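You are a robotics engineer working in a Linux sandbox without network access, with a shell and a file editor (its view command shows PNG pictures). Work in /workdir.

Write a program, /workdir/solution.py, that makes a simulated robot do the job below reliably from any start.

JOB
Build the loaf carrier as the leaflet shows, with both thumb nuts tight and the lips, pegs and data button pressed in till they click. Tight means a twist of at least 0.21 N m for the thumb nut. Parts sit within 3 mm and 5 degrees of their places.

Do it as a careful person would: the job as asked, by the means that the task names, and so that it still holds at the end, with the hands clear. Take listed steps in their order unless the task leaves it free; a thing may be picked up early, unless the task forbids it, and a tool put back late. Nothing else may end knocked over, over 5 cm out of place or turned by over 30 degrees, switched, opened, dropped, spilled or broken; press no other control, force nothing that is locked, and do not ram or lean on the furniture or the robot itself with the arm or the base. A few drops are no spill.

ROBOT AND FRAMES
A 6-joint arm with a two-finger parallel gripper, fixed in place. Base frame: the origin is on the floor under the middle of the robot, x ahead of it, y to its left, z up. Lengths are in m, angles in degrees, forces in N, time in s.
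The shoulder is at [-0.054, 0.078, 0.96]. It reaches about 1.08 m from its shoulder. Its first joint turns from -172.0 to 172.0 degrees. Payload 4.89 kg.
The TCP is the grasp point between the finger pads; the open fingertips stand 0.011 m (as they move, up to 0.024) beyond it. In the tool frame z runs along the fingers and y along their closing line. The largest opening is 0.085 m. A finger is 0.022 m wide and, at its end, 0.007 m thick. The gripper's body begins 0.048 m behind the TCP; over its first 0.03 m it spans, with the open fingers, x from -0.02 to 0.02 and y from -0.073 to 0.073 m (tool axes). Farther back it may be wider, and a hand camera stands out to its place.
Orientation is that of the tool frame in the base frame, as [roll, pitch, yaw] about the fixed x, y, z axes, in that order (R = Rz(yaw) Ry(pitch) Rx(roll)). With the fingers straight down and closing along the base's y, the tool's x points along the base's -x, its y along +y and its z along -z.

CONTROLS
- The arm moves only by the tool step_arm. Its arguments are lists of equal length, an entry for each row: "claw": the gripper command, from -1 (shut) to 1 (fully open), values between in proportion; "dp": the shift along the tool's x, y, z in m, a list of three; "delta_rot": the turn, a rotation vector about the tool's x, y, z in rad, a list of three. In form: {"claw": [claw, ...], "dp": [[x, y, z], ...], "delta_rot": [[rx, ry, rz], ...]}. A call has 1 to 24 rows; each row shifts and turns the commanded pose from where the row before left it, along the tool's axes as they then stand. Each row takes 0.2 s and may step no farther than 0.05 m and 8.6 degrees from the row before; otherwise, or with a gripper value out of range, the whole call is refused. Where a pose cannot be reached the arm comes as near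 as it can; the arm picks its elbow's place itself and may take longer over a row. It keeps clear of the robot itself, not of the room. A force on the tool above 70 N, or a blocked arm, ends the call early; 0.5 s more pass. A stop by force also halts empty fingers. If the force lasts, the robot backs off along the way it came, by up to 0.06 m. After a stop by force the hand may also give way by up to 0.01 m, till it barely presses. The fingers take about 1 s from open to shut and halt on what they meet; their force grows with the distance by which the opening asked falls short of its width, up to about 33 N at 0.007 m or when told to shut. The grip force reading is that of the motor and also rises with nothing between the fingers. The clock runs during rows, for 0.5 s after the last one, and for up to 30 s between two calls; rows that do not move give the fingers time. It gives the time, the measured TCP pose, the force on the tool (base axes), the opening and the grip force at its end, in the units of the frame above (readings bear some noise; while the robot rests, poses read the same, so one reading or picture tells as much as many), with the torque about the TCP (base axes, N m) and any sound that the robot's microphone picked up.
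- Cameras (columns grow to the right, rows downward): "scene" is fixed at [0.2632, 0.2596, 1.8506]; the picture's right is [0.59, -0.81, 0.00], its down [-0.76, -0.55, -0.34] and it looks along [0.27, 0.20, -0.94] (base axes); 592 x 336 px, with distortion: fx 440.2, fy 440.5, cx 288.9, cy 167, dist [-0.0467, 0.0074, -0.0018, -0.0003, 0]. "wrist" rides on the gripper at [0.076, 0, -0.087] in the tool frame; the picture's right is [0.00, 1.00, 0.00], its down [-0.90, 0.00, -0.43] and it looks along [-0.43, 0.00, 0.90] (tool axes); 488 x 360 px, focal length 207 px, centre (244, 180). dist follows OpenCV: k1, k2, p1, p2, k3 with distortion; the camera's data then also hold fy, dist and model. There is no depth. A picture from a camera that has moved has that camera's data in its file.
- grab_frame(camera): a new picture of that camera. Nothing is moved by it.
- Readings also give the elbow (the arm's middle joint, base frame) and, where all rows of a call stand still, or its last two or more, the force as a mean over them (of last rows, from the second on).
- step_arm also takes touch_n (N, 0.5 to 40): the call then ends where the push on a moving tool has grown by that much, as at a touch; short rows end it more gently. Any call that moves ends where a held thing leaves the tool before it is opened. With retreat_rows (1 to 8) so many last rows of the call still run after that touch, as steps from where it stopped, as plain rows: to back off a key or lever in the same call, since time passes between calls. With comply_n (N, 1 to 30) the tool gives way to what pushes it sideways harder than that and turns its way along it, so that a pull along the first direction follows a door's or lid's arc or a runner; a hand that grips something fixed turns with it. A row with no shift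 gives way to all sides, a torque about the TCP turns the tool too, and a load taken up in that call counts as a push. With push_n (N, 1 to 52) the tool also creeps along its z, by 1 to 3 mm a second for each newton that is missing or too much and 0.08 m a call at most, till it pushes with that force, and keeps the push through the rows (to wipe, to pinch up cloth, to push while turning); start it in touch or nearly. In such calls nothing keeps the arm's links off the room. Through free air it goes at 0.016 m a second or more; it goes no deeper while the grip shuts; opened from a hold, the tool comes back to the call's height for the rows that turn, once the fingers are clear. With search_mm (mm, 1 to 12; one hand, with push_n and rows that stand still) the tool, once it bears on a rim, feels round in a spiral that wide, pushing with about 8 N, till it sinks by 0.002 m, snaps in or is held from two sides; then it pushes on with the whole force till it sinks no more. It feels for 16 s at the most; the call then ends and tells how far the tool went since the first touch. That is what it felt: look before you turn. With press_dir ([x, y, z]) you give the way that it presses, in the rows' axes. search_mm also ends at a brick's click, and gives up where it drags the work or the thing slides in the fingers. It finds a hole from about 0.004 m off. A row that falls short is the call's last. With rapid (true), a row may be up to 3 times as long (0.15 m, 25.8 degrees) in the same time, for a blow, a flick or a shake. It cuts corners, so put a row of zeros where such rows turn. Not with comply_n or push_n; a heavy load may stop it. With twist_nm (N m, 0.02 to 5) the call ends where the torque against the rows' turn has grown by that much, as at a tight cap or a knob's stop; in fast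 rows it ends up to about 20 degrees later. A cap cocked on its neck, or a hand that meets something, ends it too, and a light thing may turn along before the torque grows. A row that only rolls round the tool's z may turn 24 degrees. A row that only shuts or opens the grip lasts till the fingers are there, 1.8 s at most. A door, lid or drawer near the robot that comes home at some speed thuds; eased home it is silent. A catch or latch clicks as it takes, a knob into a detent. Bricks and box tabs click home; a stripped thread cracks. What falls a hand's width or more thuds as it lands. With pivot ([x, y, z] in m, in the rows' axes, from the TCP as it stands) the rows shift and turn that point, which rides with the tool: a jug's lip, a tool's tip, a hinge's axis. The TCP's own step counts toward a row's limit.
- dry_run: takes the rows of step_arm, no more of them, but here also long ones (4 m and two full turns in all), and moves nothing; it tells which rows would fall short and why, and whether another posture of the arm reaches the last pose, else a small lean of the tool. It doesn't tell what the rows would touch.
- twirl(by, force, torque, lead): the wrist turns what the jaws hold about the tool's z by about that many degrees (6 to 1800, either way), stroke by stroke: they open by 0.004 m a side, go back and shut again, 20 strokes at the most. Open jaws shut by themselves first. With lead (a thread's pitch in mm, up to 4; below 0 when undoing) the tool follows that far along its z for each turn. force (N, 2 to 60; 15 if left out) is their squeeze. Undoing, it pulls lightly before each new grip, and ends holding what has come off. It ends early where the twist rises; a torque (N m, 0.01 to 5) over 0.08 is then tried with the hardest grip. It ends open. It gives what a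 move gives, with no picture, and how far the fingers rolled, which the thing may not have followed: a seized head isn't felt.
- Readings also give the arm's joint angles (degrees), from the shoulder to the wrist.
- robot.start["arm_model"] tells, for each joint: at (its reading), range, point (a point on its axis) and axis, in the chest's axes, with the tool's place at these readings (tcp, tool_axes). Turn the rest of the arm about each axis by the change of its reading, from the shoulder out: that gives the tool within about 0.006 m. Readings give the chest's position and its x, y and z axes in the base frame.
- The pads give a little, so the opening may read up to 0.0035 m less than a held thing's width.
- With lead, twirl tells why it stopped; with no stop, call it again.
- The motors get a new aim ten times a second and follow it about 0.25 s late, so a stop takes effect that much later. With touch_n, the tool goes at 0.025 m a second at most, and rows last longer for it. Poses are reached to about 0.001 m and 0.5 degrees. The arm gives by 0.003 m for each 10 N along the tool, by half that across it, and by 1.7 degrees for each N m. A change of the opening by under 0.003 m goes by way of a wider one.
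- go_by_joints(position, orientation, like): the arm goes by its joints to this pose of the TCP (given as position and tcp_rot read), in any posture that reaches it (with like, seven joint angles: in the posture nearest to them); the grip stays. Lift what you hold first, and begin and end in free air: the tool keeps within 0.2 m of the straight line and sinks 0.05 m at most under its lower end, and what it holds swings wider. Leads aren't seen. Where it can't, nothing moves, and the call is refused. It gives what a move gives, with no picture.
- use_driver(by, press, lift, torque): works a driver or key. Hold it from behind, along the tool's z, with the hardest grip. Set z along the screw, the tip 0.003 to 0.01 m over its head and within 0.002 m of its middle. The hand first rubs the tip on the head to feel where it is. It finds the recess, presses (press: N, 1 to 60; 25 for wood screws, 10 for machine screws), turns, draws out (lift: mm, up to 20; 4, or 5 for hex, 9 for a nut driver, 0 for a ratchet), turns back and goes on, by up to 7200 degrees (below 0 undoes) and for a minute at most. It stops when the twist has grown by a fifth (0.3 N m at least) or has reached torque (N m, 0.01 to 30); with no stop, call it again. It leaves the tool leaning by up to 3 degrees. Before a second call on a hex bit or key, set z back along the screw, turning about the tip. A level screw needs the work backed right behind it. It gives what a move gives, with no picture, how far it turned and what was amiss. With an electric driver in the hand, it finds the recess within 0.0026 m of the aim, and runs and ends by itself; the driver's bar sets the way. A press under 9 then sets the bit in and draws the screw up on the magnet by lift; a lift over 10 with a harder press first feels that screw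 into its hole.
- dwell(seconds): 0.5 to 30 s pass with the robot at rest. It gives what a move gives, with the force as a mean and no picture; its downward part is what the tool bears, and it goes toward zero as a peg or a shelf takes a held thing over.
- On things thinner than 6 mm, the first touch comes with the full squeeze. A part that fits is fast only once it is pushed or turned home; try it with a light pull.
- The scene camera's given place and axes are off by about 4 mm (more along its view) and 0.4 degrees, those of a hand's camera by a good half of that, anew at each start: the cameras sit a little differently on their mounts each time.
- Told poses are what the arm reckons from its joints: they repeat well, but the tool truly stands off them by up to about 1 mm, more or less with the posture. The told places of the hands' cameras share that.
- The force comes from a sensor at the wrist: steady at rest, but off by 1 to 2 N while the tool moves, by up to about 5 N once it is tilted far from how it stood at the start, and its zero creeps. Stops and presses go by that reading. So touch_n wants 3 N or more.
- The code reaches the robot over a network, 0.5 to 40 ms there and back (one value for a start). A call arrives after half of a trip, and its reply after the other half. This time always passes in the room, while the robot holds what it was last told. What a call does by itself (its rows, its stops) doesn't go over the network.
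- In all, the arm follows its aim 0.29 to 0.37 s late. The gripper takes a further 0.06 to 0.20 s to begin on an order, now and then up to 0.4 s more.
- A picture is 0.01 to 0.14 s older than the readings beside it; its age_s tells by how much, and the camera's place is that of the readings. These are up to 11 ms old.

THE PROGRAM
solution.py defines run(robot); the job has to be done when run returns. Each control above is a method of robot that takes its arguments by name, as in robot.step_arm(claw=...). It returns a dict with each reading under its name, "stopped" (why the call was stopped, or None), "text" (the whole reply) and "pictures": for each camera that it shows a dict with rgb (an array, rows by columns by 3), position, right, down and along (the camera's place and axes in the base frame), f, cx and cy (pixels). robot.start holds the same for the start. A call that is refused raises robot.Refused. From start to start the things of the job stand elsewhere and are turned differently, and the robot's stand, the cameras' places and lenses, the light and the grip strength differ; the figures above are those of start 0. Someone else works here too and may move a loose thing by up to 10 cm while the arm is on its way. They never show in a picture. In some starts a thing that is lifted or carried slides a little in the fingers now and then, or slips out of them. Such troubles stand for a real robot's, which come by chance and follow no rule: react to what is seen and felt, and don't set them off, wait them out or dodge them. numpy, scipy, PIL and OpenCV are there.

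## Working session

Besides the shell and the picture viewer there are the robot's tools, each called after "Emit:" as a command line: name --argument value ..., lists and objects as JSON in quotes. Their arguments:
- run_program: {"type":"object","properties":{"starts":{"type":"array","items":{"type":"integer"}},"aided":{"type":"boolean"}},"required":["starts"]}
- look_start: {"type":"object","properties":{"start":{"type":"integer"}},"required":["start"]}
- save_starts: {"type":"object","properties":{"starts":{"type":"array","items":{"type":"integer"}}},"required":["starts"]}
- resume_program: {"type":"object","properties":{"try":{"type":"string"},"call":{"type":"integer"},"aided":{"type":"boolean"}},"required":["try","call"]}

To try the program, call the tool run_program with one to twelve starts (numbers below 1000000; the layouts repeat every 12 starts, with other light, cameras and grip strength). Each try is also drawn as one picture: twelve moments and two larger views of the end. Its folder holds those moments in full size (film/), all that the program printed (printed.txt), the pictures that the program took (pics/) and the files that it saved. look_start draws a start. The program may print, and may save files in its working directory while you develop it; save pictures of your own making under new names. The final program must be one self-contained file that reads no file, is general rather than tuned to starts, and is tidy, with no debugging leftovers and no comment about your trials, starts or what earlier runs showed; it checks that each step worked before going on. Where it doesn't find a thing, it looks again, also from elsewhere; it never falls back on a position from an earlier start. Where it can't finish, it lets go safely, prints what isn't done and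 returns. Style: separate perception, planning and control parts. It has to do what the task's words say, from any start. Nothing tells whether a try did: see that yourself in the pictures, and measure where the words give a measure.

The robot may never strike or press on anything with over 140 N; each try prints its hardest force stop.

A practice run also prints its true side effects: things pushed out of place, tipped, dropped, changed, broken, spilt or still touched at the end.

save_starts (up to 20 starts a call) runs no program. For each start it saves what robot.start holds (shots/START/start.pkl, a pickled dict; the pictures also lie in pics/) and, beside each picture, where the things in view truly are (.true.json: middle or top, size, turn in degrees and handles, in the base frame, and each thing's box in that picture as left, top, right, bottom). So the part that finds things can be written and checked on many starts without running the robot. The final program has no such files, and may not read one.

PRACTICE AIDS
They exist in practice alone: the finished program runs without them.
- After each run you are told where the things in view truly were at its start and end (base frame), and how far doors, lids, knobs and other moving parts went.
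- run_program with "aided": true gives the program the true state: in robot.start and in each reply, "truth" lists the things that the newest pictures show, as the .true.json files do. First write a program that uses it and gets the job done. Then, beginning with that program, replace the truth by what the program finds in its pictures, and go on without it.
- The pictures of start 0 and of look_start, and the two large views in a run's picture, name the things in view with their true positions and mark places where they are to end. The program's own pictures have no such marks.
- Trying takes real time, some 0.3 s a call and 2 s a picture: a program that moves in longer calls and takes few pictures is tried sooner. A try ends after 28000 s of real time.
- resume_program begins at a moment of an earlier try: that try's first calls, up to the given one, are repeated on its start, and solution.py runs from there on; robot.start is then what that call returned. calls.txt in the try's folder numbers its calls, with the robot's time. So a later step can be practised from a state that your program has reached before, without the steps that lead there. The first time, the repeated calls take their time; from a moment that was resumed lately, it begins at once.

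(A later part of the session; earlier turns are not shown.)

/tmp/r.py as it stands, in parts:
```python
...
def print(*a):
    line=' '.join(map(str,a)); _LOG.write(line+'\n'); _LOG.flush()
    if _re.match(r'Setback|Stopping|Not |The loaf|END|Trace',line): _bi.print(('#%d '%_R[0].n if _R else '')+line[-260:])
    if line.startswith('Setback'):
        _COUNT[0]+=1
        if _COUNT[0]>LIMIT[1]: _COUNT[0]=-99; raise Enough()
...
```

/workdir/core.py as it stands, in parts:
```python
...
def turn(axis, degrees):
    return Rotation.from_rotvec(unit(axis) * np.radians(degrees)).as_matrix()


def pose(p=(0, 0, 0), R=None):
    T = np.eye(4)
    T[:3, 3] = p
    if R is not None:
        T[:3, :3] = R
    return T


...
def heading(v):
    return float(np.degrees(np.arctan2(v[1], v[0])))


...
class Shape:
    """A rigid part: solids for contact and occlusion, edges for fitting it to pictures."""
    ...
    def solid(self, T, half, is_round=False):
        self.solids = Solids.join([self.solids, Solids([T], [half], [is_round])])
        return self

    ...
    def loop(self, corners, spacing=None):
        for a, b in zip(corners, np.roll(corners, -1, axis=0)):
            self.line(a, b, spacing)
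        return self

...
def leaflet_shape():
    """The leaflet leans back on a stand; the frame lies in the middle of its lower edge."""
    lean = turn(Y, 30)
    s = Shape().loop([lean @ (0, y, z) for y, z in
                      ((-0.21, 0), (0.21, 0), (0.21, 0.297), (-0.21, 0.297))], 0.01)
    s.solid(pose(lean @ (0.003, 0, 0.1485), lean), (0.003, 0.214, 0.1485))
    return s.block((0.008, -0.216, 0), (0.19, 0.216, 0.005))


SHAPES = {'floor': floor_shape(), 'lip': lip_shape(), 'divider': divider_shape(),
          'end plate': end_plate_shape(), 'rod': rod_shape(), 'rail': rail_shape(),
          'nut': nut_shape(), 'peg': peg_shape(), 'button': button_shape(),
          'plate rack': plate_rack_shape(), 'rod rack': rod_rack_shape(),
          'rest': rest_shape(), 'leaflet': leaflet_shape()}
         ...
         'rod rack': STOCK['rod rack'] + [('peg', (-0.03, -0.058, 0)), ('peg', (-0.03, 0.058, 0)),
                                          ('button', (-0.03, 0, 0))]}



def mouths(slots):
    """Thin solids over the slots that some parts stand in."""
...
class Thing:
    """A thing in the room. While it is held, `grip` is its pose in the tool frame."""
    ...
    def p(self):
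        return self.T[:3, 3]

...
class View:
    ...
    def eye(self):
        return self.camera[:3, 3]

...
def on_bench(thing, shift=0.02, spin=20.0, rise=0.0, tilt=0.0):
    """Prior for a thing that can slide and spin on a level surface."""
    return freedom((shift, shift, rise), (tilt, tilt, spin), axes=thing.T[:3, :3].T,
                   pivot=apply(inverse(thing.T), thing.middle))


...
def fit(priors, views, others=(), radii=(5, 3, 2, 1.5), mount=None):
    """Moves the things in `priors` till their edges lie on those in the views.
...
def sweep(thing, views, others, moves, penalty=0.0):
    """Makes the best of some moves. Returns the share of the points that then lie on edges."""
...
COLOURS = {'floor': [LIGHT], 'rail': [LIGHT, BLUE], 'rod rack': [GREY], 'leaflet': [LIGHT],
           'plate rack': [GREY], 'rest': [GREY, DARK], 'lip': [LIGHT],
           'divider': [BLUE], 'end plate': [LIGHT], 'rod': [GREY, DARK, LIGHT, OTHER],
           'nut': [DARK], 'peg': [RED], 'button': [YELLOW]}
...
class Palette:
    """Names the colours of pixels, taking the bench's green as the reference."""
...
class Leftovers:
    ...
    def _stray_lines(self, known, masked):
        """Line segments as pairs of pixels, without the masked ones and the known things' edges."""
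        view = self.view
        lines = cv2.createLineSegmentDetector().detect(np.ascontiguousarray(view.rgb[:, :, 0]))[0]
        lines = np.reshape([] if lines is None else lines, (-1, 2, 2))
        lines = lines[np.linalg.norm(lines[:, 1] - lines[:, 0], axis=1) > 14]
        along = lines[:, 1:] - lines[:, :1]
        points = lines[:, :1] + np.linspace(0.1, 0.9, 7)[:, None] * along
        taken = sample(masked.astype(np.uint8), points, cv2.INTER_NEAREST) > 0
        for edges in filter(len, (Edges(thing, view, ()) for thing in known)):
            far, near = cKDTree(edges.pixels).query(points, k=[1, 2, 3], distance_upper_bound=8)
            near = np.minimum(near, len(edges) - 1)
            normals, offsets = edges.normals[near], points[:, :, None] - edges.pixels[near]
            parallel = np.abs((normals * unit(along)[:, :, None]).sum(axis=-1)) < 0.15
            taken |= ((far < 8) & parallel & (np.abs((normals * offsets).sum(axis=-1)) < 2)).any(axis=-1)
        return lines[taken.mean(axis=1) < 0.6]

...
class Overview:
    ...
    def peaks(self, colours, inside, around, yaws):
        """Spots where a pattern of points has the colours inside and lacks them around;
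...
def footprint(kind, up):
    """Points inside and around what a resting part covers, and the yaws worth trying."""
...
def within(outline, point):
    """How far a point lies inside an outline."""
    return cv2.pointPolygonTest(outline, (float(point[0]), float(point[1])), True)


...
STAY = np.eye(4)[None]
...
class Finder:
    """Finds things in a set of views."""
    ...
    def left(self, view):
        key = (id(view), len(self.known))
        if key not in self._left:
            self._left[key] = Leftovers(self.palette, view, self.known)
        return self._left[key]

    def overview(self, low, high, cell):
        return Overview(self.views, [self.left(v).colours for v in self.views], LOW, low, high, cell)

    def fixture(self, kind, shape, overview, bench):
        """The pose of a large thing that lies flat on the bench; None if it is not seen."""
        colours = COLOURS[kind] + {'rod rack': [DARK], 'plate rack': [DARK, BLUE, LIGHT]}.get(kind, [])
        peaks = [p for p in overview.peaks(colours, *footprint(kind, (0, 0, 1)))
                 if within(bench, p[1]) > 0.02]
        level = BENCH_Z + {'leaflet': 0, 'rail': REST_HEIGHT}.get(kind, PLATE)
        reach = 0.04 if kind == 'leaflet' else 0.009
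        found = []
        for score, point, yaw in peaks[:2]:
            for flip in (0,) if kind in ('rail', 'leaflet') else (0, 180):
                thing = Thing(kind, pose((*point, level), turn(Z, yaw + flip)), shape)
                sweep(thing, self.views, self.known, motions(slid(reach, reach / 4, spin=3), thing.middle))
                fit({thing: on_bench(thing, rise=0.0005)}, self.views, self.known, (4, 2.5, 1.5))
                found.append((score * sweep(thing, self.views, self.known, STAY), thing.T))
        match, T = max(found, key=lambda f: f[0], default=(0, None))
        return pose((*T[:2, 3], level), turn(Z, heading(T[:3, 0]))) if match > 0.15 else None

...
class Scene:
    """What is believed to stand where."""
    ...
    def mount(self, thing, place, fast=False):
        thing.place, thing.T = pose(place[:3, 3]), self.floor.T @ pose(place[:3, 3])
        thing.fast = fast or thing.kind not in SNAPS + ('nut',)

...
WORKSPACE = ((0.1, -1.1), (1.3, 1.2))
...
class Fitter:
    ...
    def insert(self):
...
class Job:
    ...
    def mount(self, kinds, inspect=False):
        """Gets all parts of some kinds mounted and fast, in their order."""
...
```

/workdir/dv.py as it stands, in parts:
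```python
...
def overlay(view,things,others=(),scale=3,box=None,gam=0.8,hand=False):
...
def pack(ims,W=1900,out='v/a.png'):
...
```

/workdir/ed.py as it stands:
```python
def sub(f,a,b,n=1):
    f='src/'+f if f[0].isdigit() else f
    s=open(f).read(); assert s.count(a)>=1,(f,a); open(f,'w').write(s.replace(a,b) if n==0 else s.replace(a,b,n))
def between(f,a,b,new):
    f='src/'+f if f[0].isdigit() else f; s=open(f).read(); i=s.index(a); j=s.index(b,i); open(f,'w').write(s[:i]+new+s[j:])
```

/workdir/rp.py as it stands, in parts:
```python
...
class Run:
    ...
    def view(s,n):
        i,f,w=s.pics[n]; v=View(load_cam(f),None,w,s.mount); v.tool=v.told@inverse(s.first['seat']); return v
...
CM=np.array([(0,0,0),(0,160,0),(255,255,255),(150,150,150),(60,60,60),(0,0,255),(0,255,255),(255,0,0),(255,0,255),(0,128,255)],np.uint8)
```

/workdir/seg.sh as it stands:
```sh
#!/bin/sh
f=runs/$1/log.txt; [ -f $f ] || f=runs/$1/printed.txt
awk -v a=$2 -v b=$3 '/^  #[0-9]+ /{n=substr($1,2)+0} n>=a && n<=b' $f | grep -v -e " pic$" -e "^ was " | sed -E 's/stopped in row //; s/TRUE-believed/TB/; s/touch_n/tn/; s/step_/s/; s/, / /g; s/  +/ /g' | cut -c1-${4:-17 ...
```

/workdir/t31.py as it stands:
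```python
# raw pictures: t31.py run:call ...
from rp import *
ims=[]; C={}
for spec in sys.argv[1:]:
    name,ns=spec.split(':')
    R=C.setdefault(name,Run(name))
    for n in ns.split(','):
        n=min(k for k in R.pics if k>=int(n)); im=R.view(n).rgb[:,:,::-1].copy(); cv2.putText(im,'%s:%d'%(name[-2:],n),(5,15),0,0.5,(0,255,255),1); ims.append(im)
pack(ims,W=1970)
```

View /workdir/v/d.png

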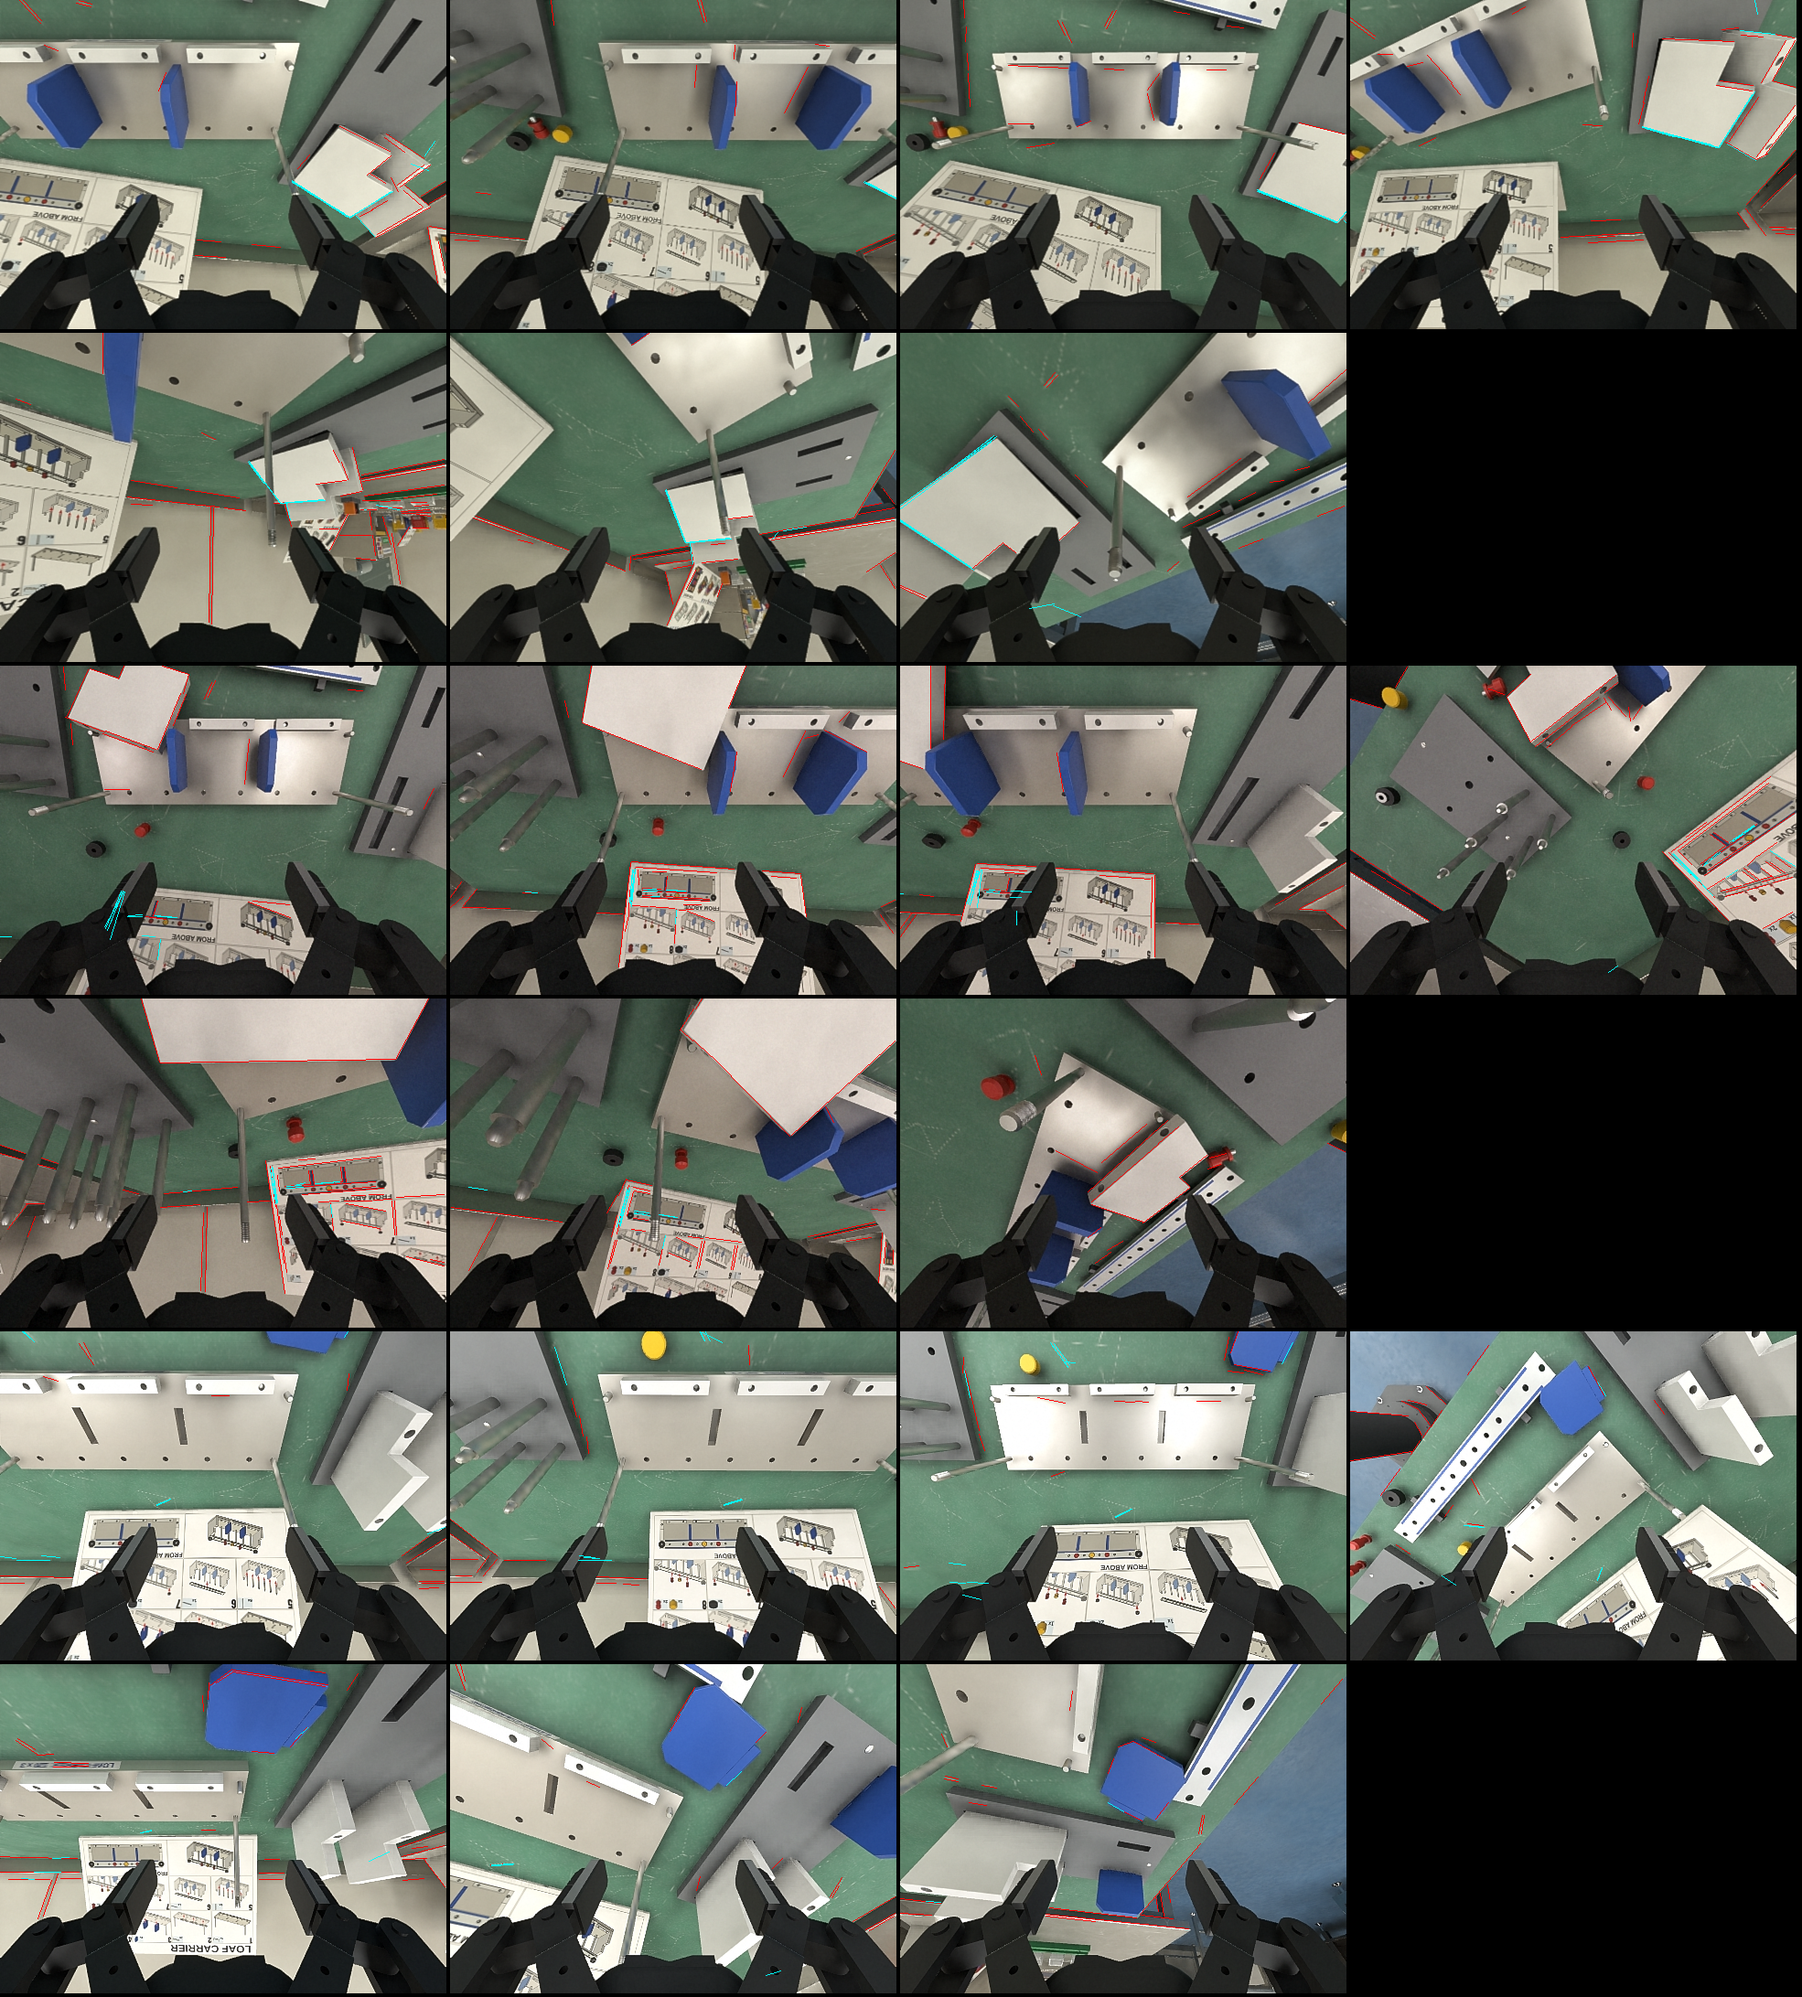

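```bash
cd /workdir && python3 - <<'EOF'
from rp import *
import glob
for d in sorted(glob.glob('runs/02[1238]_start*')):
    try: R=Run(d[5:])
    except Exception as ex: print(d,ex); continue
    th=[(k,T) for k,T,pl,fa in R.first['things'] if k in('leaflet',)]
    F=[T for k,T,pl,fa in R.first['things'] if k=='floor'][0]
    print(d,[((T[:3,3]*1000).round(),round(heading(T[:3,0]),1)) for k,T in th],(F[:3,3]*1000).round(),round(heading(F[:3,0]),1))
EOF
grep -n -i "leaflet" runs/028_start116/log.txt | head; ls runs/028_start116
```

```text
runs/021_start13 [(array([899., 290., 740.]), -1.8)] [752. 402. 756.] 0.6
runs/021_start14 [(array([825., 470., 740.]), 2.7)] [650. 425. 756.] 0.0
runs/021_start20 [(array([826., 344., 740.]), 7.0)] [635. 499. 756.] 1.5
runs/021_start21 [(array([774., 149., 740.]), 5.0)] [583. 119. 756.] 0.2
runs/022_start12 [(array([811., 327., 740.]), 0.3)] [656. 440. 756.] 0.7
runs/022_start15 [(array([876., 378., 740.]), 7.0)] [713. 358. 756.] 1.4
runs/022_start19 [(array([837., 386., 740.]), -3.8)] [650. 374. 756.] 0.1
runs/022_start23 [(array([786., 430., 740.]), -9.0)] [636. 369. 756.] -0.3
runs/023_start12 [(array([811., 327., 740.]), 0.4)] [656. 440. 756.] 0.7
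runs/023_start15 [(array([874., 379., 740.]), 6.3)] [713. 358. 756.] 1.4
runs/023_start16 [(array([900., 428., 740.]), 8.2)] [750. 376. 756.] -0.1
runs/023_start17 [(array([805., 412., 740.]), -8.6)] [654. 460. 756.] -0.8
runs/023_start18 [(array([911., 363., 740.]), -6.1)] [751. 406. 756.] 1.0
runs/023_start19 [(array([838., 388., 740.]), -3.9)] [650. 374. 756.] 0.1
runs/023_start22 [(array([772., 323., 740.]), 0.9)] [628. 432. 756.] 4.3
runs/023_start23 [(array([785., 429., 740.]), -9.0)] [636. 369. 756.] -0.3
runs/028_start101 [(array([806., 413., 740.]), -8.4)] [655. 462. 756.] -0.8
runs/028_start109 [(array([900., 290., 740.]), -1.9)] [753. 402. 756.] 0.5
runs/028_start110 [(array([825., 469., 740.]), 2.7)] [650. 426. 756.] -0.0
runs/028_start112 [(array([902., 428., 740.]), 8.1)] [750. 375. 756.] -0.1
runs/028_start114 [(array([911., 370., 740.]), -5.6)] [750. 406. 756.] 1.0
runs/028_start116 [(array([957., 645., 740.]), -60.7)] [634. 499. 756.] 1.5
runs/028_start117 [(array([768., 148., 740.]), 3.8)] [581. 121. 756.] 0.2
runs/028_start118 [(array([771., 322., 740.]), 1.1)] [628. 432. 756.] 4.1
46: track leaflet [956.6 644.9 740. ] [  0.    0.  -60.7] m0.26 TRUE none
calls.txt
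film
film.png
log.txt
pics
printed.txt
solution.py
states.pkl
```

```bash
cd /workdir && cat t10.py dv.py | head -90; cat > t36.py <<'EOF'
# leaflet finding on logged runs
from rp import *
ims=[]
for name in sys.argv[1:]:
    R=Run(name); R.mount.error=np.eye(4); V=[R.view(n) for n in sorted(R.pics)[1:5]]
    pal=Palette(V); sc=Scene()
    for k,T,pl,fa in R.first['things']:
        if k in ('floor','rail','rest','rod rack','plate rack','rod','divider','end plate'): sc.things.append(Thing(k,T))
    f=Finder(pal,V,sc.things); ov=f.overview(*WORKSPACE,0.004); bench=R.first['bench']
    pk=[p for p in ov.peaks(COLOURS['leaflet'],*footprint('leaflet',(0,0,1))) if within(bench,p[1])>0.02]
    print(name,[(round(float(s),2),(p*1000).round(),y) for s,p,y in pk[:6]])
    T=f.fixture('leaflet',SHAPES['leaflet'],ov,bench); t=Thing('leaflet',T); print('  ',T[:3,3].round(3),heading(T[:3,0]),sweep(t,V,sc.things,STAY))
    ims+=[overlay(v,[t],sc.things,scale=1) for v in V[1:3]]+[CM[f.left(v).colours] for v in V[1:3]]
pack(ims,W=1970)
EOF
python3 t36.py 028_start116 021_start20 028_start117
```

```text
from dv import *
import time,sys,pickle
exec(open('oracle.txt').read())
def eyes_for(scene,m):
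    e=Eyes.__new__(Eyes); e.scene,e.mount,e.seat=scene,m,CIT; return e
for spec in sys.argv[1:]:
    name=spec if '_' in spec else f'016_start{spec}'; s=int(name.split('start')[1])
    fs=sorted(glob.glob(f'runs/{name}/pics/*_wrist.png'),key=lambda f:int(os.path.basename(f).split('_')[0]))
    if '_' in spec: fs=fs[1:18]
    m=Mount(); A=load_views(fs,m); t0=time.time(); sc=Scene(); e=eyes_for(sc,m)
    out=e.find_fixtures(A[1:5]); e.calibrate(A); out.append('min %.2f'%min(t.match for t in sc.loose('rod','divider','rail')))
    e.find_missing(A)
    for k in ('lip','nut','peg','button'):
        n=len(PLACES[k])
        ref=[l[:2] for l in LIPS[s%12]] if k=='lip' else SMALL[s%12][{'nut':0,'peg':2,'button':4}[k]:][:n]
        for t in sc.loose(k):
            d=np.linalg.norm(np.array(ref)-t.middle[:2],axis=1).min()
            out.append('%s%s %.2f z%.0f t%.0f'%(k[:1],' BAD%.0f'%(d*1000) if d>0.009 else '',t.match,(t.middle[2]-0.74)*1000,tilt(t.T)))
        if sc.missing(k): out.append('MISSING '+k)
    print(s,'%.0fs'%(time.time()-t0),' | '.join(out),flush=True)
    if '_' not in spec: pickle.dump((m.error,[(t.kind,t.T) for t in sc.things],sc.bench),open(f'/tmp/all{s}.pkl','wb'))
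from core import *
np.set_printoptions(suppress=True,linewidth=200)
import core, json, glob
from dev import load_cam, sheet
CIT=pose((0.0756,0,-0.0866),np.stack([(0,1,0),unit((-0.9029,0,-0.4299)),unit((-0.4299,0,0.9029))],1))
def load_views(pat,mount,opening=0.0853):
    out=[]
    for f in (sorted(glob.glob(pat)) if isinstance(pat,str) else pat):
        v=View(load_cam(f),None,opening,mount); v.tool=v.told@inverse(CIT); v.name=f; out.append(v)
    return out
def overlay(view,things,others=(),scale=3,box=None,gam=0.8,hand=False):
    im=cv2.resize(view.rgb[:,:,::-1],None,fx=scale,fy=scale,interpolation=cv2.INTER_CUBIC); im=(255*(im/255.)**gam).astype(np.uint8)
    allp=[]
    for t in things:
        e=Edges(t,view,list(others)+list(things))
        if not len(e): continue
        e.match(1.5); px=view.project(apply(t.pose_in(view),e.local))[0]; allp.append(px)
        for p,ok,w in zip(px,e.found&(np.abs(e.offset)<0.9),e.weight):
            cv2.circle(im,tuple(np.round(((p+0.5)*scale-0.5)*8).astype(int)),8,((0,255,0) if w>0.5 else (255,255,0)) if ok else (255,0,255),-1,cv2.LINE_AA,3)
    if hand:
        m=cv2.resize(view.hand_mask().astype(np.uint8),None,fx=scale,fy=scale,interpolation=cv2.INTER_NEAREST); cv2.drawContours(im,cv2.findContours(m,cv2.RETR_LIST,cv2.CHAIN_APPROX_SIMPLE)[0],-1,(0,255,255),1)
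    if box=='auto':
        if not allp: return im[:20,:20]
        p=np.vstack(allp); box=(max(0,int(p[:,0].min())-12),max(0,int(p[:,1].min())-12),int(p[:,0].max())+12,int(p[:,1].max())+12)
    if box: im=im[box[1]*scale:box[3]*scale,box[0]*scale:box[2]*scale]
    return im
import os
if os.path.exists("v/a.png") and not os.environ.get("KEEP"): os.rename("v/a.png","v/old.png")
def pack(ims,W=1900,out='v/a.png'):
    rows=[];cur=[];w=0
    for im in list(ims)+[None]:
        if cur and (im is None or w+im.shape[1]>W):
            h=max(i.shape[0] for i in cur); r=np.zeros((h+4,W,3),np.uint8);x=0
            for i in cur: r[:i.shape[0],x:x+i.shape[1]]=i[:,:W];x+=i.shape[1]+4
            rows.append(r);cur=[];w=0
        if im is not None: cur.append(im);w+=im.shape[1]+4
    cv2.imwrite(out,np.vstack(rows))
def show(t):
    T=t.T if t.grip is None else t.grip
    return '%s %s %s m %.2f'%(t.kind,(T[:3,3]*1000).round(1),Rotation.from_matrix(T[:3,:3]).as_euler('xyz',True).round(2),t.match)
def mshow(m): d=difference(np.eye(4),m.error); return 'mount %s %s'%((d[:3]*1000).round(2),np.degrees(d[3:]).round(3))
RAIL={0:(0.455,0.425),1:(0.555,0.375),2:(0.455,0.425),3:(0.505,0.375),4:(0.555,0.375),5:(0.455,0.425),6:(0.555,0.425),7:(0.455,0.375),8:(0.455,0.475),9:(0.405,0.125),10:(0.405,0.425),11:(0.405,0.425)}
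FLOOR={0:(.656,.44,1),1:(.752,.403,1),2:(.65,.425,0),3:(.714,.358,1),4:(.75,.375,0),5:(.654,.462,-1),6:(.75,.406,1),7:(.65,.375,0),8:(.634,.498,2),9:(.581,.12,0),10:(.628,.431,4),11:(.636,.37,0)}
def true_world(s):
    rx,ry=RAIL[s%12];fx,fy,fa=FLOOR[s%12];o=np.array([rx,ry,0])
    W=[Thing('floor',pose((fx,fy,0.756),turn(Z,fa))),Thing('rail',pose(o+(0,0,0.752)))]
    W+=[Thing('divider',pose(o+(0.035,y,0.756))) for y in (0.305,0.385)]+[Thing('end plate',pose(o+(0.205,y,0.744))) for y in (0.305,0.385)]
    W+=[Thing('rod',pose(o+(x,y,0.756))) for x in (0.16,0.22) for y in (-0.287,-0.345,-0.403)]
    W+=[Thing('plate rack',pose(o+(0.131,0.345,0.756))),Thing('rod rack',pose(o+(0.115,-0.345,0.756))),Thing('rest',pose(o+(0,0,0.752)))]
    return W
028_start116 [(0.77, array([952., 648.]), np.float64(-60.0)), (0.74, array([1048.,  188.]), np.float64(108.0)), (0.73, array([808., 340.]), np.float64(8.0)), (0.52, array([864., 476.]), np.float64(-20.0)), (0.52, array([892., 512.]), np.float64(-28.0)), (0.52, array([900., 528.]), np.float64(-32.0))]
   [0.959 0.646 0.74 ] -60.79897155460015 0.6275728308852448
021_start20 [(0.8, array([808., 336.]), np.float64(8.0)), (0.77, array([952., 644.]), np.float64(-60.0)), (0.63, array([1036.,  180.]), np.float64(108.0)), (0.53, array([904., 520.]), np.float64(-32.0)), (0.53, array([892., 504.]), np.float64(-28.0)), (0.53, array([864., 468.]), np.float64(-20.0))]
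   [0.824 0.345 0.74 ] 7.01692525549575 0.8779403929736901
028_start117 [(0.86, array([752., 136.]), np.float64(4.0)), (0.64, array([ 956., -104.]), np.float64(76.0)), (0.62, array([944., 380.]), np.float64(-84.0)), (0.59, array([832., 376.]), np.float64(-92.0)), (0.59, array([888., 376.]), np.float64(-88.0)), (0.59, array([860., 376.]), np.float64(-88.0))]
   [0.765 0.146 0.74 ] 3.647687170424774 0.850390953332443
```

View /workdir/v/a.png

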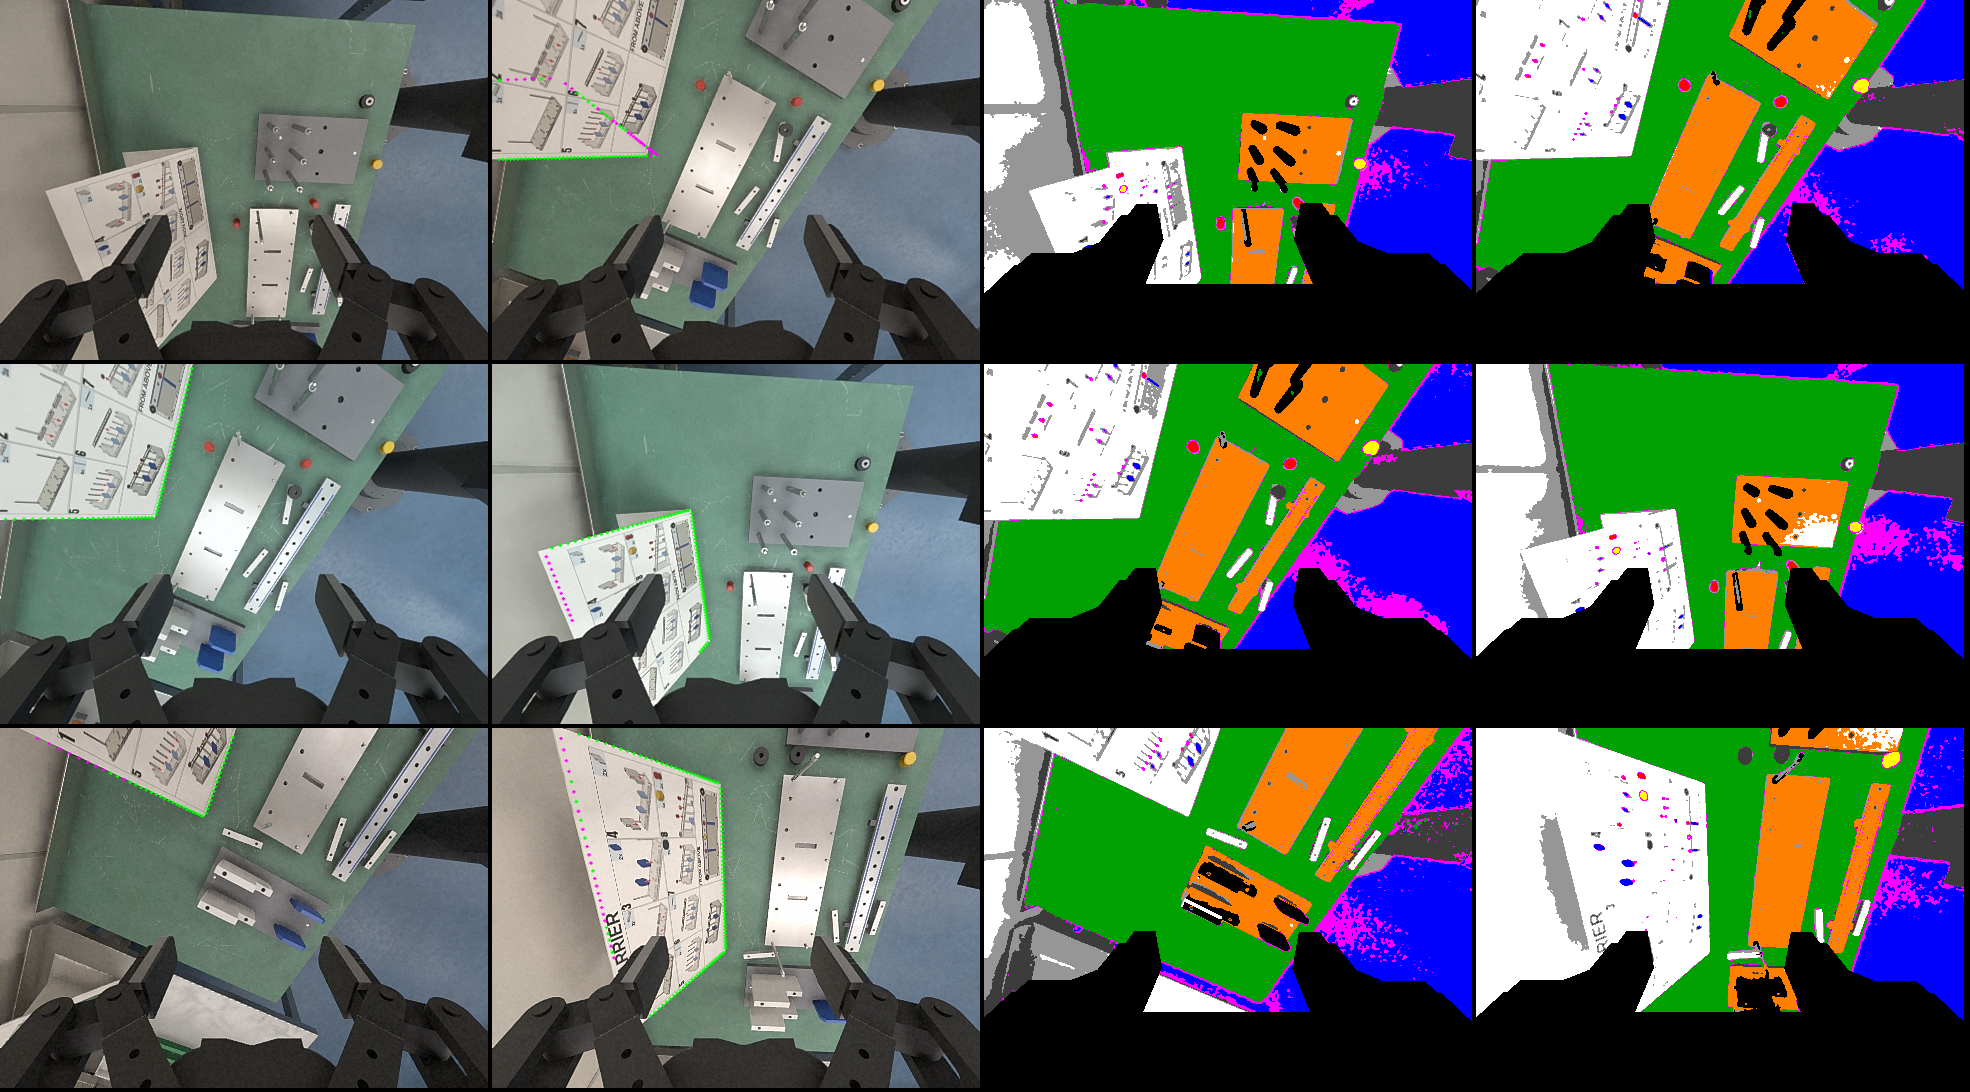

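```bash
cd /workdir && cat > /tmp/t.py <<'EOF'
import sys; sys.path.insert(0,'/workdir')
from rp import *
for name in ('021_start20','028_start117','023_start22','023_start16'):
    R=Run(name); V=[R.view(n) for n in sorted(R.pics)[1:17]]
    T=[T for k,T,pl,fa in R.first['things'] if k=='leaflet'][0]
    best=[]
    for ang in (28,29,30,31,32):
      for L in np.arange(0.29,0.34,0.002):
        lean=turn(Y,ang)
        s=Shape().loop([lean @ (0, y, z) for y, z in ((-0.21, 0), (0.21, 0), (0.21, L), (-0.21, L))], 0.01); s.solid(pose(lean @ (0.003, 0, L/2), lean), (0.003, 0.214, L/2))
        t=Thing('leaflet',T,s); fit({t:on_bench(t,rise=0.0005)},V[:4],(),(3,1.5))
        best.append((round(sweep(t,V[:4],(),STAY),3),ang,round(L,3)))
    print(name,sorted(best)[::-1][:4])
EOF
python3 /tmp/t.py
```

```text
021_start20 [(np.float64(0.941), 30, np.float64(0.304)), (np.float64(0.941), 29, np.float64(0.306)), (np.float64(0.941), 29, np.float64(0.304)), (np.float64(0.94), 28, np.float64(0.306))]
028_start117 [(np.float64(0.938), 30, np.float64(0.304)), (np.float64(0.938), 29, np.float64(0.306)), (np.float64(0.935), 30, np.float64(0.302)), (np.float64(0.932), 29, np.float64(0.308))]
023_start22 [(np.float64(0.922), 30, np.float64(0.304)), (np.float64(0.921), 29, np.float64(0.306)), (np.float64(0.92), 29, np.float64(0.308)), (np.float64(0.918), 28, np.float64(0.31))]
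023_start16 [(np.float64(0.935), 31, np.float64(0.34)), (np.float64(0.935), 31, np.float64(0.338)), (np.float64(0.935), 31, np.float64(0.336)), (np.float64(0.935), 31, np.float64(0.334))]
```

```bash
cd /workdir && cat > /tmp/e2.py <<'EOF'
from ed import *
sub('20_parts.py',"(0.21, 0.297), (-0.21, 0.297))], 0.01)","(0.21, 0.304), (-0.21, 0.304))], 0.01)")
sub('20_parts.py',"s.solid(pose(lean @ (0.003, 0, 0.1485), lean), (0.003, 0.214, 0.1485))","s.solid(pose(lean @ (0.003, 0, 0.152), lean), (0.003, 0.214, 0.152))")
sub('20_parts.py',"('button', (-0.03, 0, 0))]}\n\n\n\n","('button', (-0.03, 0, 0))]}\n\n\n")
sub('40_find.py',"for score, point, yaw in peaks[:2]:","for score, point, yaw in peaks[:6 if kind == 'leaflet' else 3]:")
sub('40_find.py',"""        lines = cv2.createLineSegmentDetector().detect(np.ascontiguousarray(view.rgb[:, :, 0]))[0]
        lines = np.reshape([] if lines is None else lines, (-1, 2, 2))
""","""        lines = [cv2.createLineSegmentDetector().detect(plane)[0] for plane in cv2.split(view.rgb)[::2]]
        lines = np.vstack([np.reshape([] if some is None else some, (-1, 2, 2)) for some in lines])
""")
EOF
cp core.py /tmp/core_old.py; python3 t33.py rod 028_start101 028_start109 028_start110 028_start112 028_start114 028_start116 028_start117 028_start118 023_start22 022_start12 022_start15 022_start19 022_start23 > /tmp/rod_old.txt; python3 /tmp/e2.py; ./build.sh devrun.py;  python3 t33.py rod 028_start101 028_start109 028_start110 028_start112 028_start114 028_start116 028_start117 028_start118 023_start22 022_start12 022_start15 022_start19 022_start23 > /tmp/rod_new.txt; paste -d'\n' <(cut -c1-130 /tmp/rod_old.txt | sed 's/WAS.*//') <(cut -c1-130 /tmp/rod_new.txt| sed 's/WAS.*//')
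```

```text
01 327 rod 1.9s [525.  25. 762.] t90 m0.59 | [ 914. -201.  746.] t90 m0.51    
01 327 rod 2.6s [525.  25. 762.] t90 m0.59 | [ 914. -201.  746.] t90 m0.51 | [529.  29. 780.] t90 m0.32    
10 258 rod 3.5s [ 661. 1047.  746.] t90 m0.66 | [656. 241. 763.] t90 m0.44    
10 258 rod 5.2s [ 661. 1047.  746.] t90 m0.66    
12 259 rod 3.9s [703.  75. 762.] t90 m0.59    
12 259 rod 6.2s [703.  75. 762.] t90 m0.59    
14 451 rod 3.8s [709. 571. 763.] t90 m0.62    
14 451 rod 5.6s [709. 571. 763.] t90 m0.62    
17 204 rod 4.0s [ 515. -132.  746.] t90 m0.57 | [ 504. -131.  762.] t90 m0.47    
17 204 rod 5.6s [ 515. -132.  746.] t90 m0.56 | [ 504. -131.  762.] t90 m0.47    
18 353 rod 3.8s     
18 353 rod 6.5s     
22 254 rod 1.4s     
22 254 rod 1.8s     
12 503 rod 4.8s [690. 521. 763.] t90 m0.61 | [ 613. 1007.  760.] t75 m0.51    
12 503 rod 7.3s [690. 521. 763.] t90 m0.61    
12 525 rod 5.4s [711. 543. 763.] t71 m0.65 | [682. 520. 763.] t90 m0.52    
12 525 rod 8.1s [711. 543. 763.] t71 m0.65 | [682. 520. 763.] t90 m0.52    
15 310 rod 3.8s [867. 377. 746.] t90 m0.70    
15 310 rod 5.8s [867. 377. 746.] t90 m0.70 | [700. 525. 762.] t90 m0.35    
15 332 rod 0.7s     
15 332 rod 0.8s     
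19 377 rod 4.1s [743. 307. 746.] t90 m0.53    
19 377 rod 5.5s [743. 308. 746.] t90 m0.54    
19 399 rod 3.6s [743. 307. 746.] t90 m0.57 | [950.  81. 746.] t90 m0.57    
19 399 rod 4.6s [950.  80. 746.] t90 m0.57    
19 503 rod 1.4s [ 735. -112.  746.] t90 m0.63 | [ 724. -104.  762.] t90 m0.35    
19 503 rod 2.1s [ 735. -112.  746.] t90 m0.63 | [ 723. -104.  762.] t90 m0.35    
23 354 rod 3.8s [777. 421. 746.] t90 m0.62    
23 354 rod 5.6s [777. 421. 746.] t90 m0.63 | [636. 414. 763.] t90 m0.33    
23 376 rod 5.2s [776. 422. 746.] t90 m0.69 | [747. 297. 746.] t90 m0.54    
23 376 rod 6.5s [776. 422. 746.] t90 m0.69 | [747. 297. 746.] t90 m0.54    
```

```bash
cd /workdir && ./seg.sh 028_start110 250 330 190 | grep -v "^ height\|^ track" | head -70; python3 t31.py 028_start110:258,260,262,264,266,268,270
```

```text
 #250 t476 s7 tn=8 [613.5 22.1 865.3] [-179.9 0.0 165.1] F[0.0 0.0 0.4] T[0.02 -0.01 0.01] w27.5 
 #251 t478 s1 [613.5 22.2 865.4] [-179.9 0.0 165.1] F[-0.1 0.0 0.7] T[0.07 -0.04 0.01] w12.1 
 #252 t480 s6 [613. 21.8 882.9] [-179.9 0.0 165.1] F[-0.2 -0.1 -0.3] T[0.04 -0.05 -0.01] w12.1 
 hand slid=False rod(hand) [ -1.4 0.2 109.4] [-179.9 -0. 180. ] m0.66 TB [ 0.6 0.6 -0.2] yaw -90.0 tilt 0
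 #254 t485 s21 [689.8 516.3 896.3] [-179.7 -0.1 -149.3] F[-0.3 -0.2 0.6] T[0.05 -0.07 0.02] w31.6 heard=thud
== DROPPED rod [690. 517. 897.] 19 21
 #255 t487 s5 [689.8 516.1 896.9] [-179.7 0.0 -149.3] F[-0.2 0.0 2.1] T[0.06 -0.05 0.01] w8.0 
Setback: a part has slipped in the fingers.
 #256 t488 s3 [689.7 516.1 896.9] [-179.7 0.0 -149.3] F[-0.1 -0.2 2.3] T[0.09 -0.03 0.02] w8.0 
== t488 #256 REVIEW [690. 516. 897.]
== t488 #256 LOCATE_FLOOR
 #257 t492 s11 [630.4 540. 943.2] [-179.9 19.0 -179.4] F[-0.5 -0.1 -0.1] T[0.06 -0.05 0.05] w8.0 
 #259 t495 s13 [632.9 300.6 943.3] [-179.9 19.0 -179.4] F[-0.4 -0.1 -0.1] T[0.04 -0.04 0.04] w8.0 
 #261 t498 s10 [711.7 421.5 991.7] [-179.7 -5.8 -179.5] F[0.1 -0.2 0.4] T[0.06 -0.02 0.0] w8.0 
 floor 0.83 floor [646.5 421.1 756.5] [ 0. -0. 0.8] m0.00 TB [-0.5 -0.1 0. ] yaw -89.0 tilt 0 (2.0s)
 #263 t503 s8 [711.2 513.2 990.4] [-179.7 6.1 174.3] F[0.1 -0.4 -0.5] T[0.07 0.0 0.02] w8.0 
 #265 t506 s11 [673.7 503.3 881.8] [-179.9 41.9 -140.6] F[-0.3 0.2 0.0] T[-0.05 -0.02 0.01] w8.0 
 #267 t509 s9 [705.1 548.7 921.9] [180.0 5.8 -115.9] F[-0.1 -0.1 0.2] T[0.02 -0.04 0.02] w8.0 
 #269 t513 s14 [692.3 513.4 891.9] [-179.9 31.0 -35.8] F[0.8 -0.3 0.1] T[0.02 -0.02 -0.03] w8.0 
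 reconsidered True divider [641.6 485.1 756.5] [ 0. -0. 0.8] m0.78 TB [-0.6 -0.1 0. ] yaw 91.0 tilt 0
 found 
 #271 t520 s23 [689.1 516.4 897.3] [-179.7 0.0 -149.2] F[0.3 -0.3 1.4] T[0.0 -0.01 -0.01] w8.0 
 hand slid=False rod(hand) [ -1.4 0.3 109.4] [-179.9 -0. 180. ] m0.35 TB [ -0.7 0.3 -30.6] yaw -75.0 tilt 0
 floor 0.78 floor [646.7 421.1 756.5] [ 0. -0. 0.7] m0.00 TB [-0.7 -0.1 0. ] yaw -89.0 tilt 0
 #273 t522 s4 tn=7 [689.4 516.7 897.2] [-179.8 0.1 -149.2] F[-0.1 0.1 0.7] T[0.06 -0.11 0.0] w8.0 3: touch 
 #274 t522 s1 [689.4 516.7 897.2] [-179.8 0.1 -149.2] F[-0.2 0.2 0.6] T[0.02 -0.06 0.0] w8.0 
Setback: the rod meets something too early.
 #275 t524 s3 [689.4 516.7 897.2] [-179.8 0.0 -149.2] F[-0.3 0.0 0.4] T[0.05 -0.07 0.0] w8.0 
== t524 #275 REVIEW [691. 518. 756.]
== t524 #275 LOCATE_FLOOR
 #276 t527 s11 [630.3 540.2 943.4] [-179.8 18.9 -179.3] F[-0.5 0.4 -0.1] T[0.0 -0.05 0.03] w8.0 
 #278 t530 s13 [632.8 300.6 944.1] [-179.8 18.9 -179.3] F[-0.1 -0.2 0.2] T[0.06 0.03 0.04] w8.0 
 #280 t534 s10 [711.4 421.5 992.1] [-179.7 -6.1 -179.7] F[0.0 -0.2 0.2] T[0.05 -0.03 -0.01] w8.0 
 floor 0.83 floor [646.4 421.2 756.5] [ 0. -0. 0.8] m0.00 TB [-0.4 -0.2 0. ] yaw -89.0 tilt 0 (2.1s)
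 #282 t538 s9 [727.5 462.2 961.9] [179.9 -5.8 124.4] F[-0.3 -0.4 -0.2] T[0.04 -0.07 -0.01] w8.0 
 #284 t542 s11 [670. 521. 896.6] [179.9 30.1 169.2] F[-0.6 0.0 0.0] T[0.06 -0.03 0.07] w8.0 
 #286 t544 s8 [725.8 526.2 903.3] [-179.9 5.9 -166.0] F[-0.4 0.0 -0.3] T[-0.01 -0.07 0.02] w8.0 
 #288 t548 s15 [689.6 520.3 908. ] [179.9 19.0 -85.9] F[0.4 0.0 -0.4] T[-0.03 0.03 0.02] w8.0 
 reconsidered True divider [641.6 485.2 756.5] [ 0. -0. 0.8] m0.78 TB [-0.5 -0.2 0. ] yaw 91.0 tilt 0
 found 
 #290 t555 s24 [610.6 22.7 897.2] [-179.9 0.3 164.8] F[0.2 -0.2 0.0] T[0.05 -0.07 0.01] w8.0 
 #291 t556 s1 [610.5 22.7 897.3] [-179.9 0.3 164.8] F[0.2 -0.3 -0.2] T[0.06 -0.05 0.02] w8.0 
 hand slid=True rod(hand) [ -9.5 0.5 132.4] [-179.9 6.2 180. ] m0.70 TB [-1. 0.1 -7.3] yaw -121.0 tilt 1
 #293 t558 s5 [619.4 21.4 919.5] [-179.9 -6.2 164.8] F[-0.2 -0.1 -0.6] T[0.02 -0.07 -0.01] w8.0 
 hand slid=True rod(hand) [ -4. 0.8 134.7] [-179.8 3.1 180. ] m0.79 TB [ 1.7 -0.8 -5.7] yaw -120.0 tilt 4
 #295 t560 s3 [618.1 22.2 921.6] [-179.7 -3.3 164.8] F[0.1 0.0 -0.4] T[0.02 0.0 -0.01] w8.0 
 hand slid=False rod(hand) [ -4.1 0.9 134.8] [-179.7 3.1 180. ] m0.76 TB [ 2.4 -0.9 -5.7] yaw -120.0 tilt 1
 #297 t562 s4 tn=7 [618.4 22. 906.9] [-179.7 -3.3 164.8] F[-0.1 -0.2 0.1] T[0.03 -0.05 0.01] w8.0 
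 #298 t563 s2 [618.4 22. 907.1] [-179.7 -3.3 164.8] F[0.0 -0.3 0.1] T[0.07 -0.03 0.0] w8.0 
 #299 t564 s2 [617.8 21. 906.2] [-179.7 -3.3 165.3] F[-0.1 -0.2 0.0] T[0.05 -0.02 0.0] w8.0 
 lined [0.2 0.6 0.6] 0.43
 #300 t566 s8 tn=4 [618. 21.1 896.4] [-179.7 -3.3 165.3] F[-0.2 0.1 0.7] T[0.0 -0.11 0.03] w8.0 7: touch 
 left 5.6
 #301 t567 s6 tn=7 [618.3 21. 896.4] [-179.7 -3.3 165.3] F[0.0 0.1 0.4] T[0.0 -0.09 0.01] w8.0 4: touch 
 left 5.6
 #302 t568 s6 tn=10 [618.2 21.3 896.3] [-179.7 -3.3 165.3] F[0.1 0.0 0.7] T[0.01 -0.08 -0.01] w8.0 4: touch 
 left 5.5
 SEARCH-MM
 #303 t586 s2 push_n=3 search_mm=4 [619.4 21.1 896.3] [-179.6 -3.4 165.4] F[-0.5 0.0 0.6] T[0.03 0.01 0.0] w8.0 
 #304 t587 s6 tn=7 [620.4 20.5 896.1] [-179.6 -3.2 165.4] F[0.1 -0.3 0.8] T[0.04 -0.12 0.0] w8.0 3: touch 
 left 5.3
 #305 t588 s6 tn=10 [620.6 20.2 896. ] [-179.7 -3.3 165.4] F[-0.2 -0.4 1.4] T[0.07 -0.18 -0.01] w8.0 5: touch 
 left 5.2
 #306 t590 s4 [619.5 20.9 921.5] [-179.6 -3.3 164.9] F[-0.2 -0.2 -0.5] T[0.02 -0.06 -0.01] w8.0 
Setback: the rod does not go in.
 #307 t591 s3 [619.7 20.9 921.4] [-179.6 -3.2 164.9] F[-0.1 -0.1 -0.6] T[0.02 -0.05 -0.01] w8.0 
== t591 #307 REVIEW [615. 23. 756.]
 #308 t594 s11 [639.5 -38.8 960.8] [179.5 -5.7 112.2] F[0.0 0.4 0.0] T[-0.05 -0.02 -0.01] w8.0 
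 #310 t598 s15 [542.9 53.3 915.7] [179.7 42.4 156.8] F[-0.8 -0.1 -0.2] T[0.1 -0.04 0.12] w8.0 
 #312 t600 s6 [528.9 19.8 922.7] [-179.8 42.3 -178.0] F[-0.6 0.5 -0.5] T[0.01 -0.03 0.03] w8.0 
```

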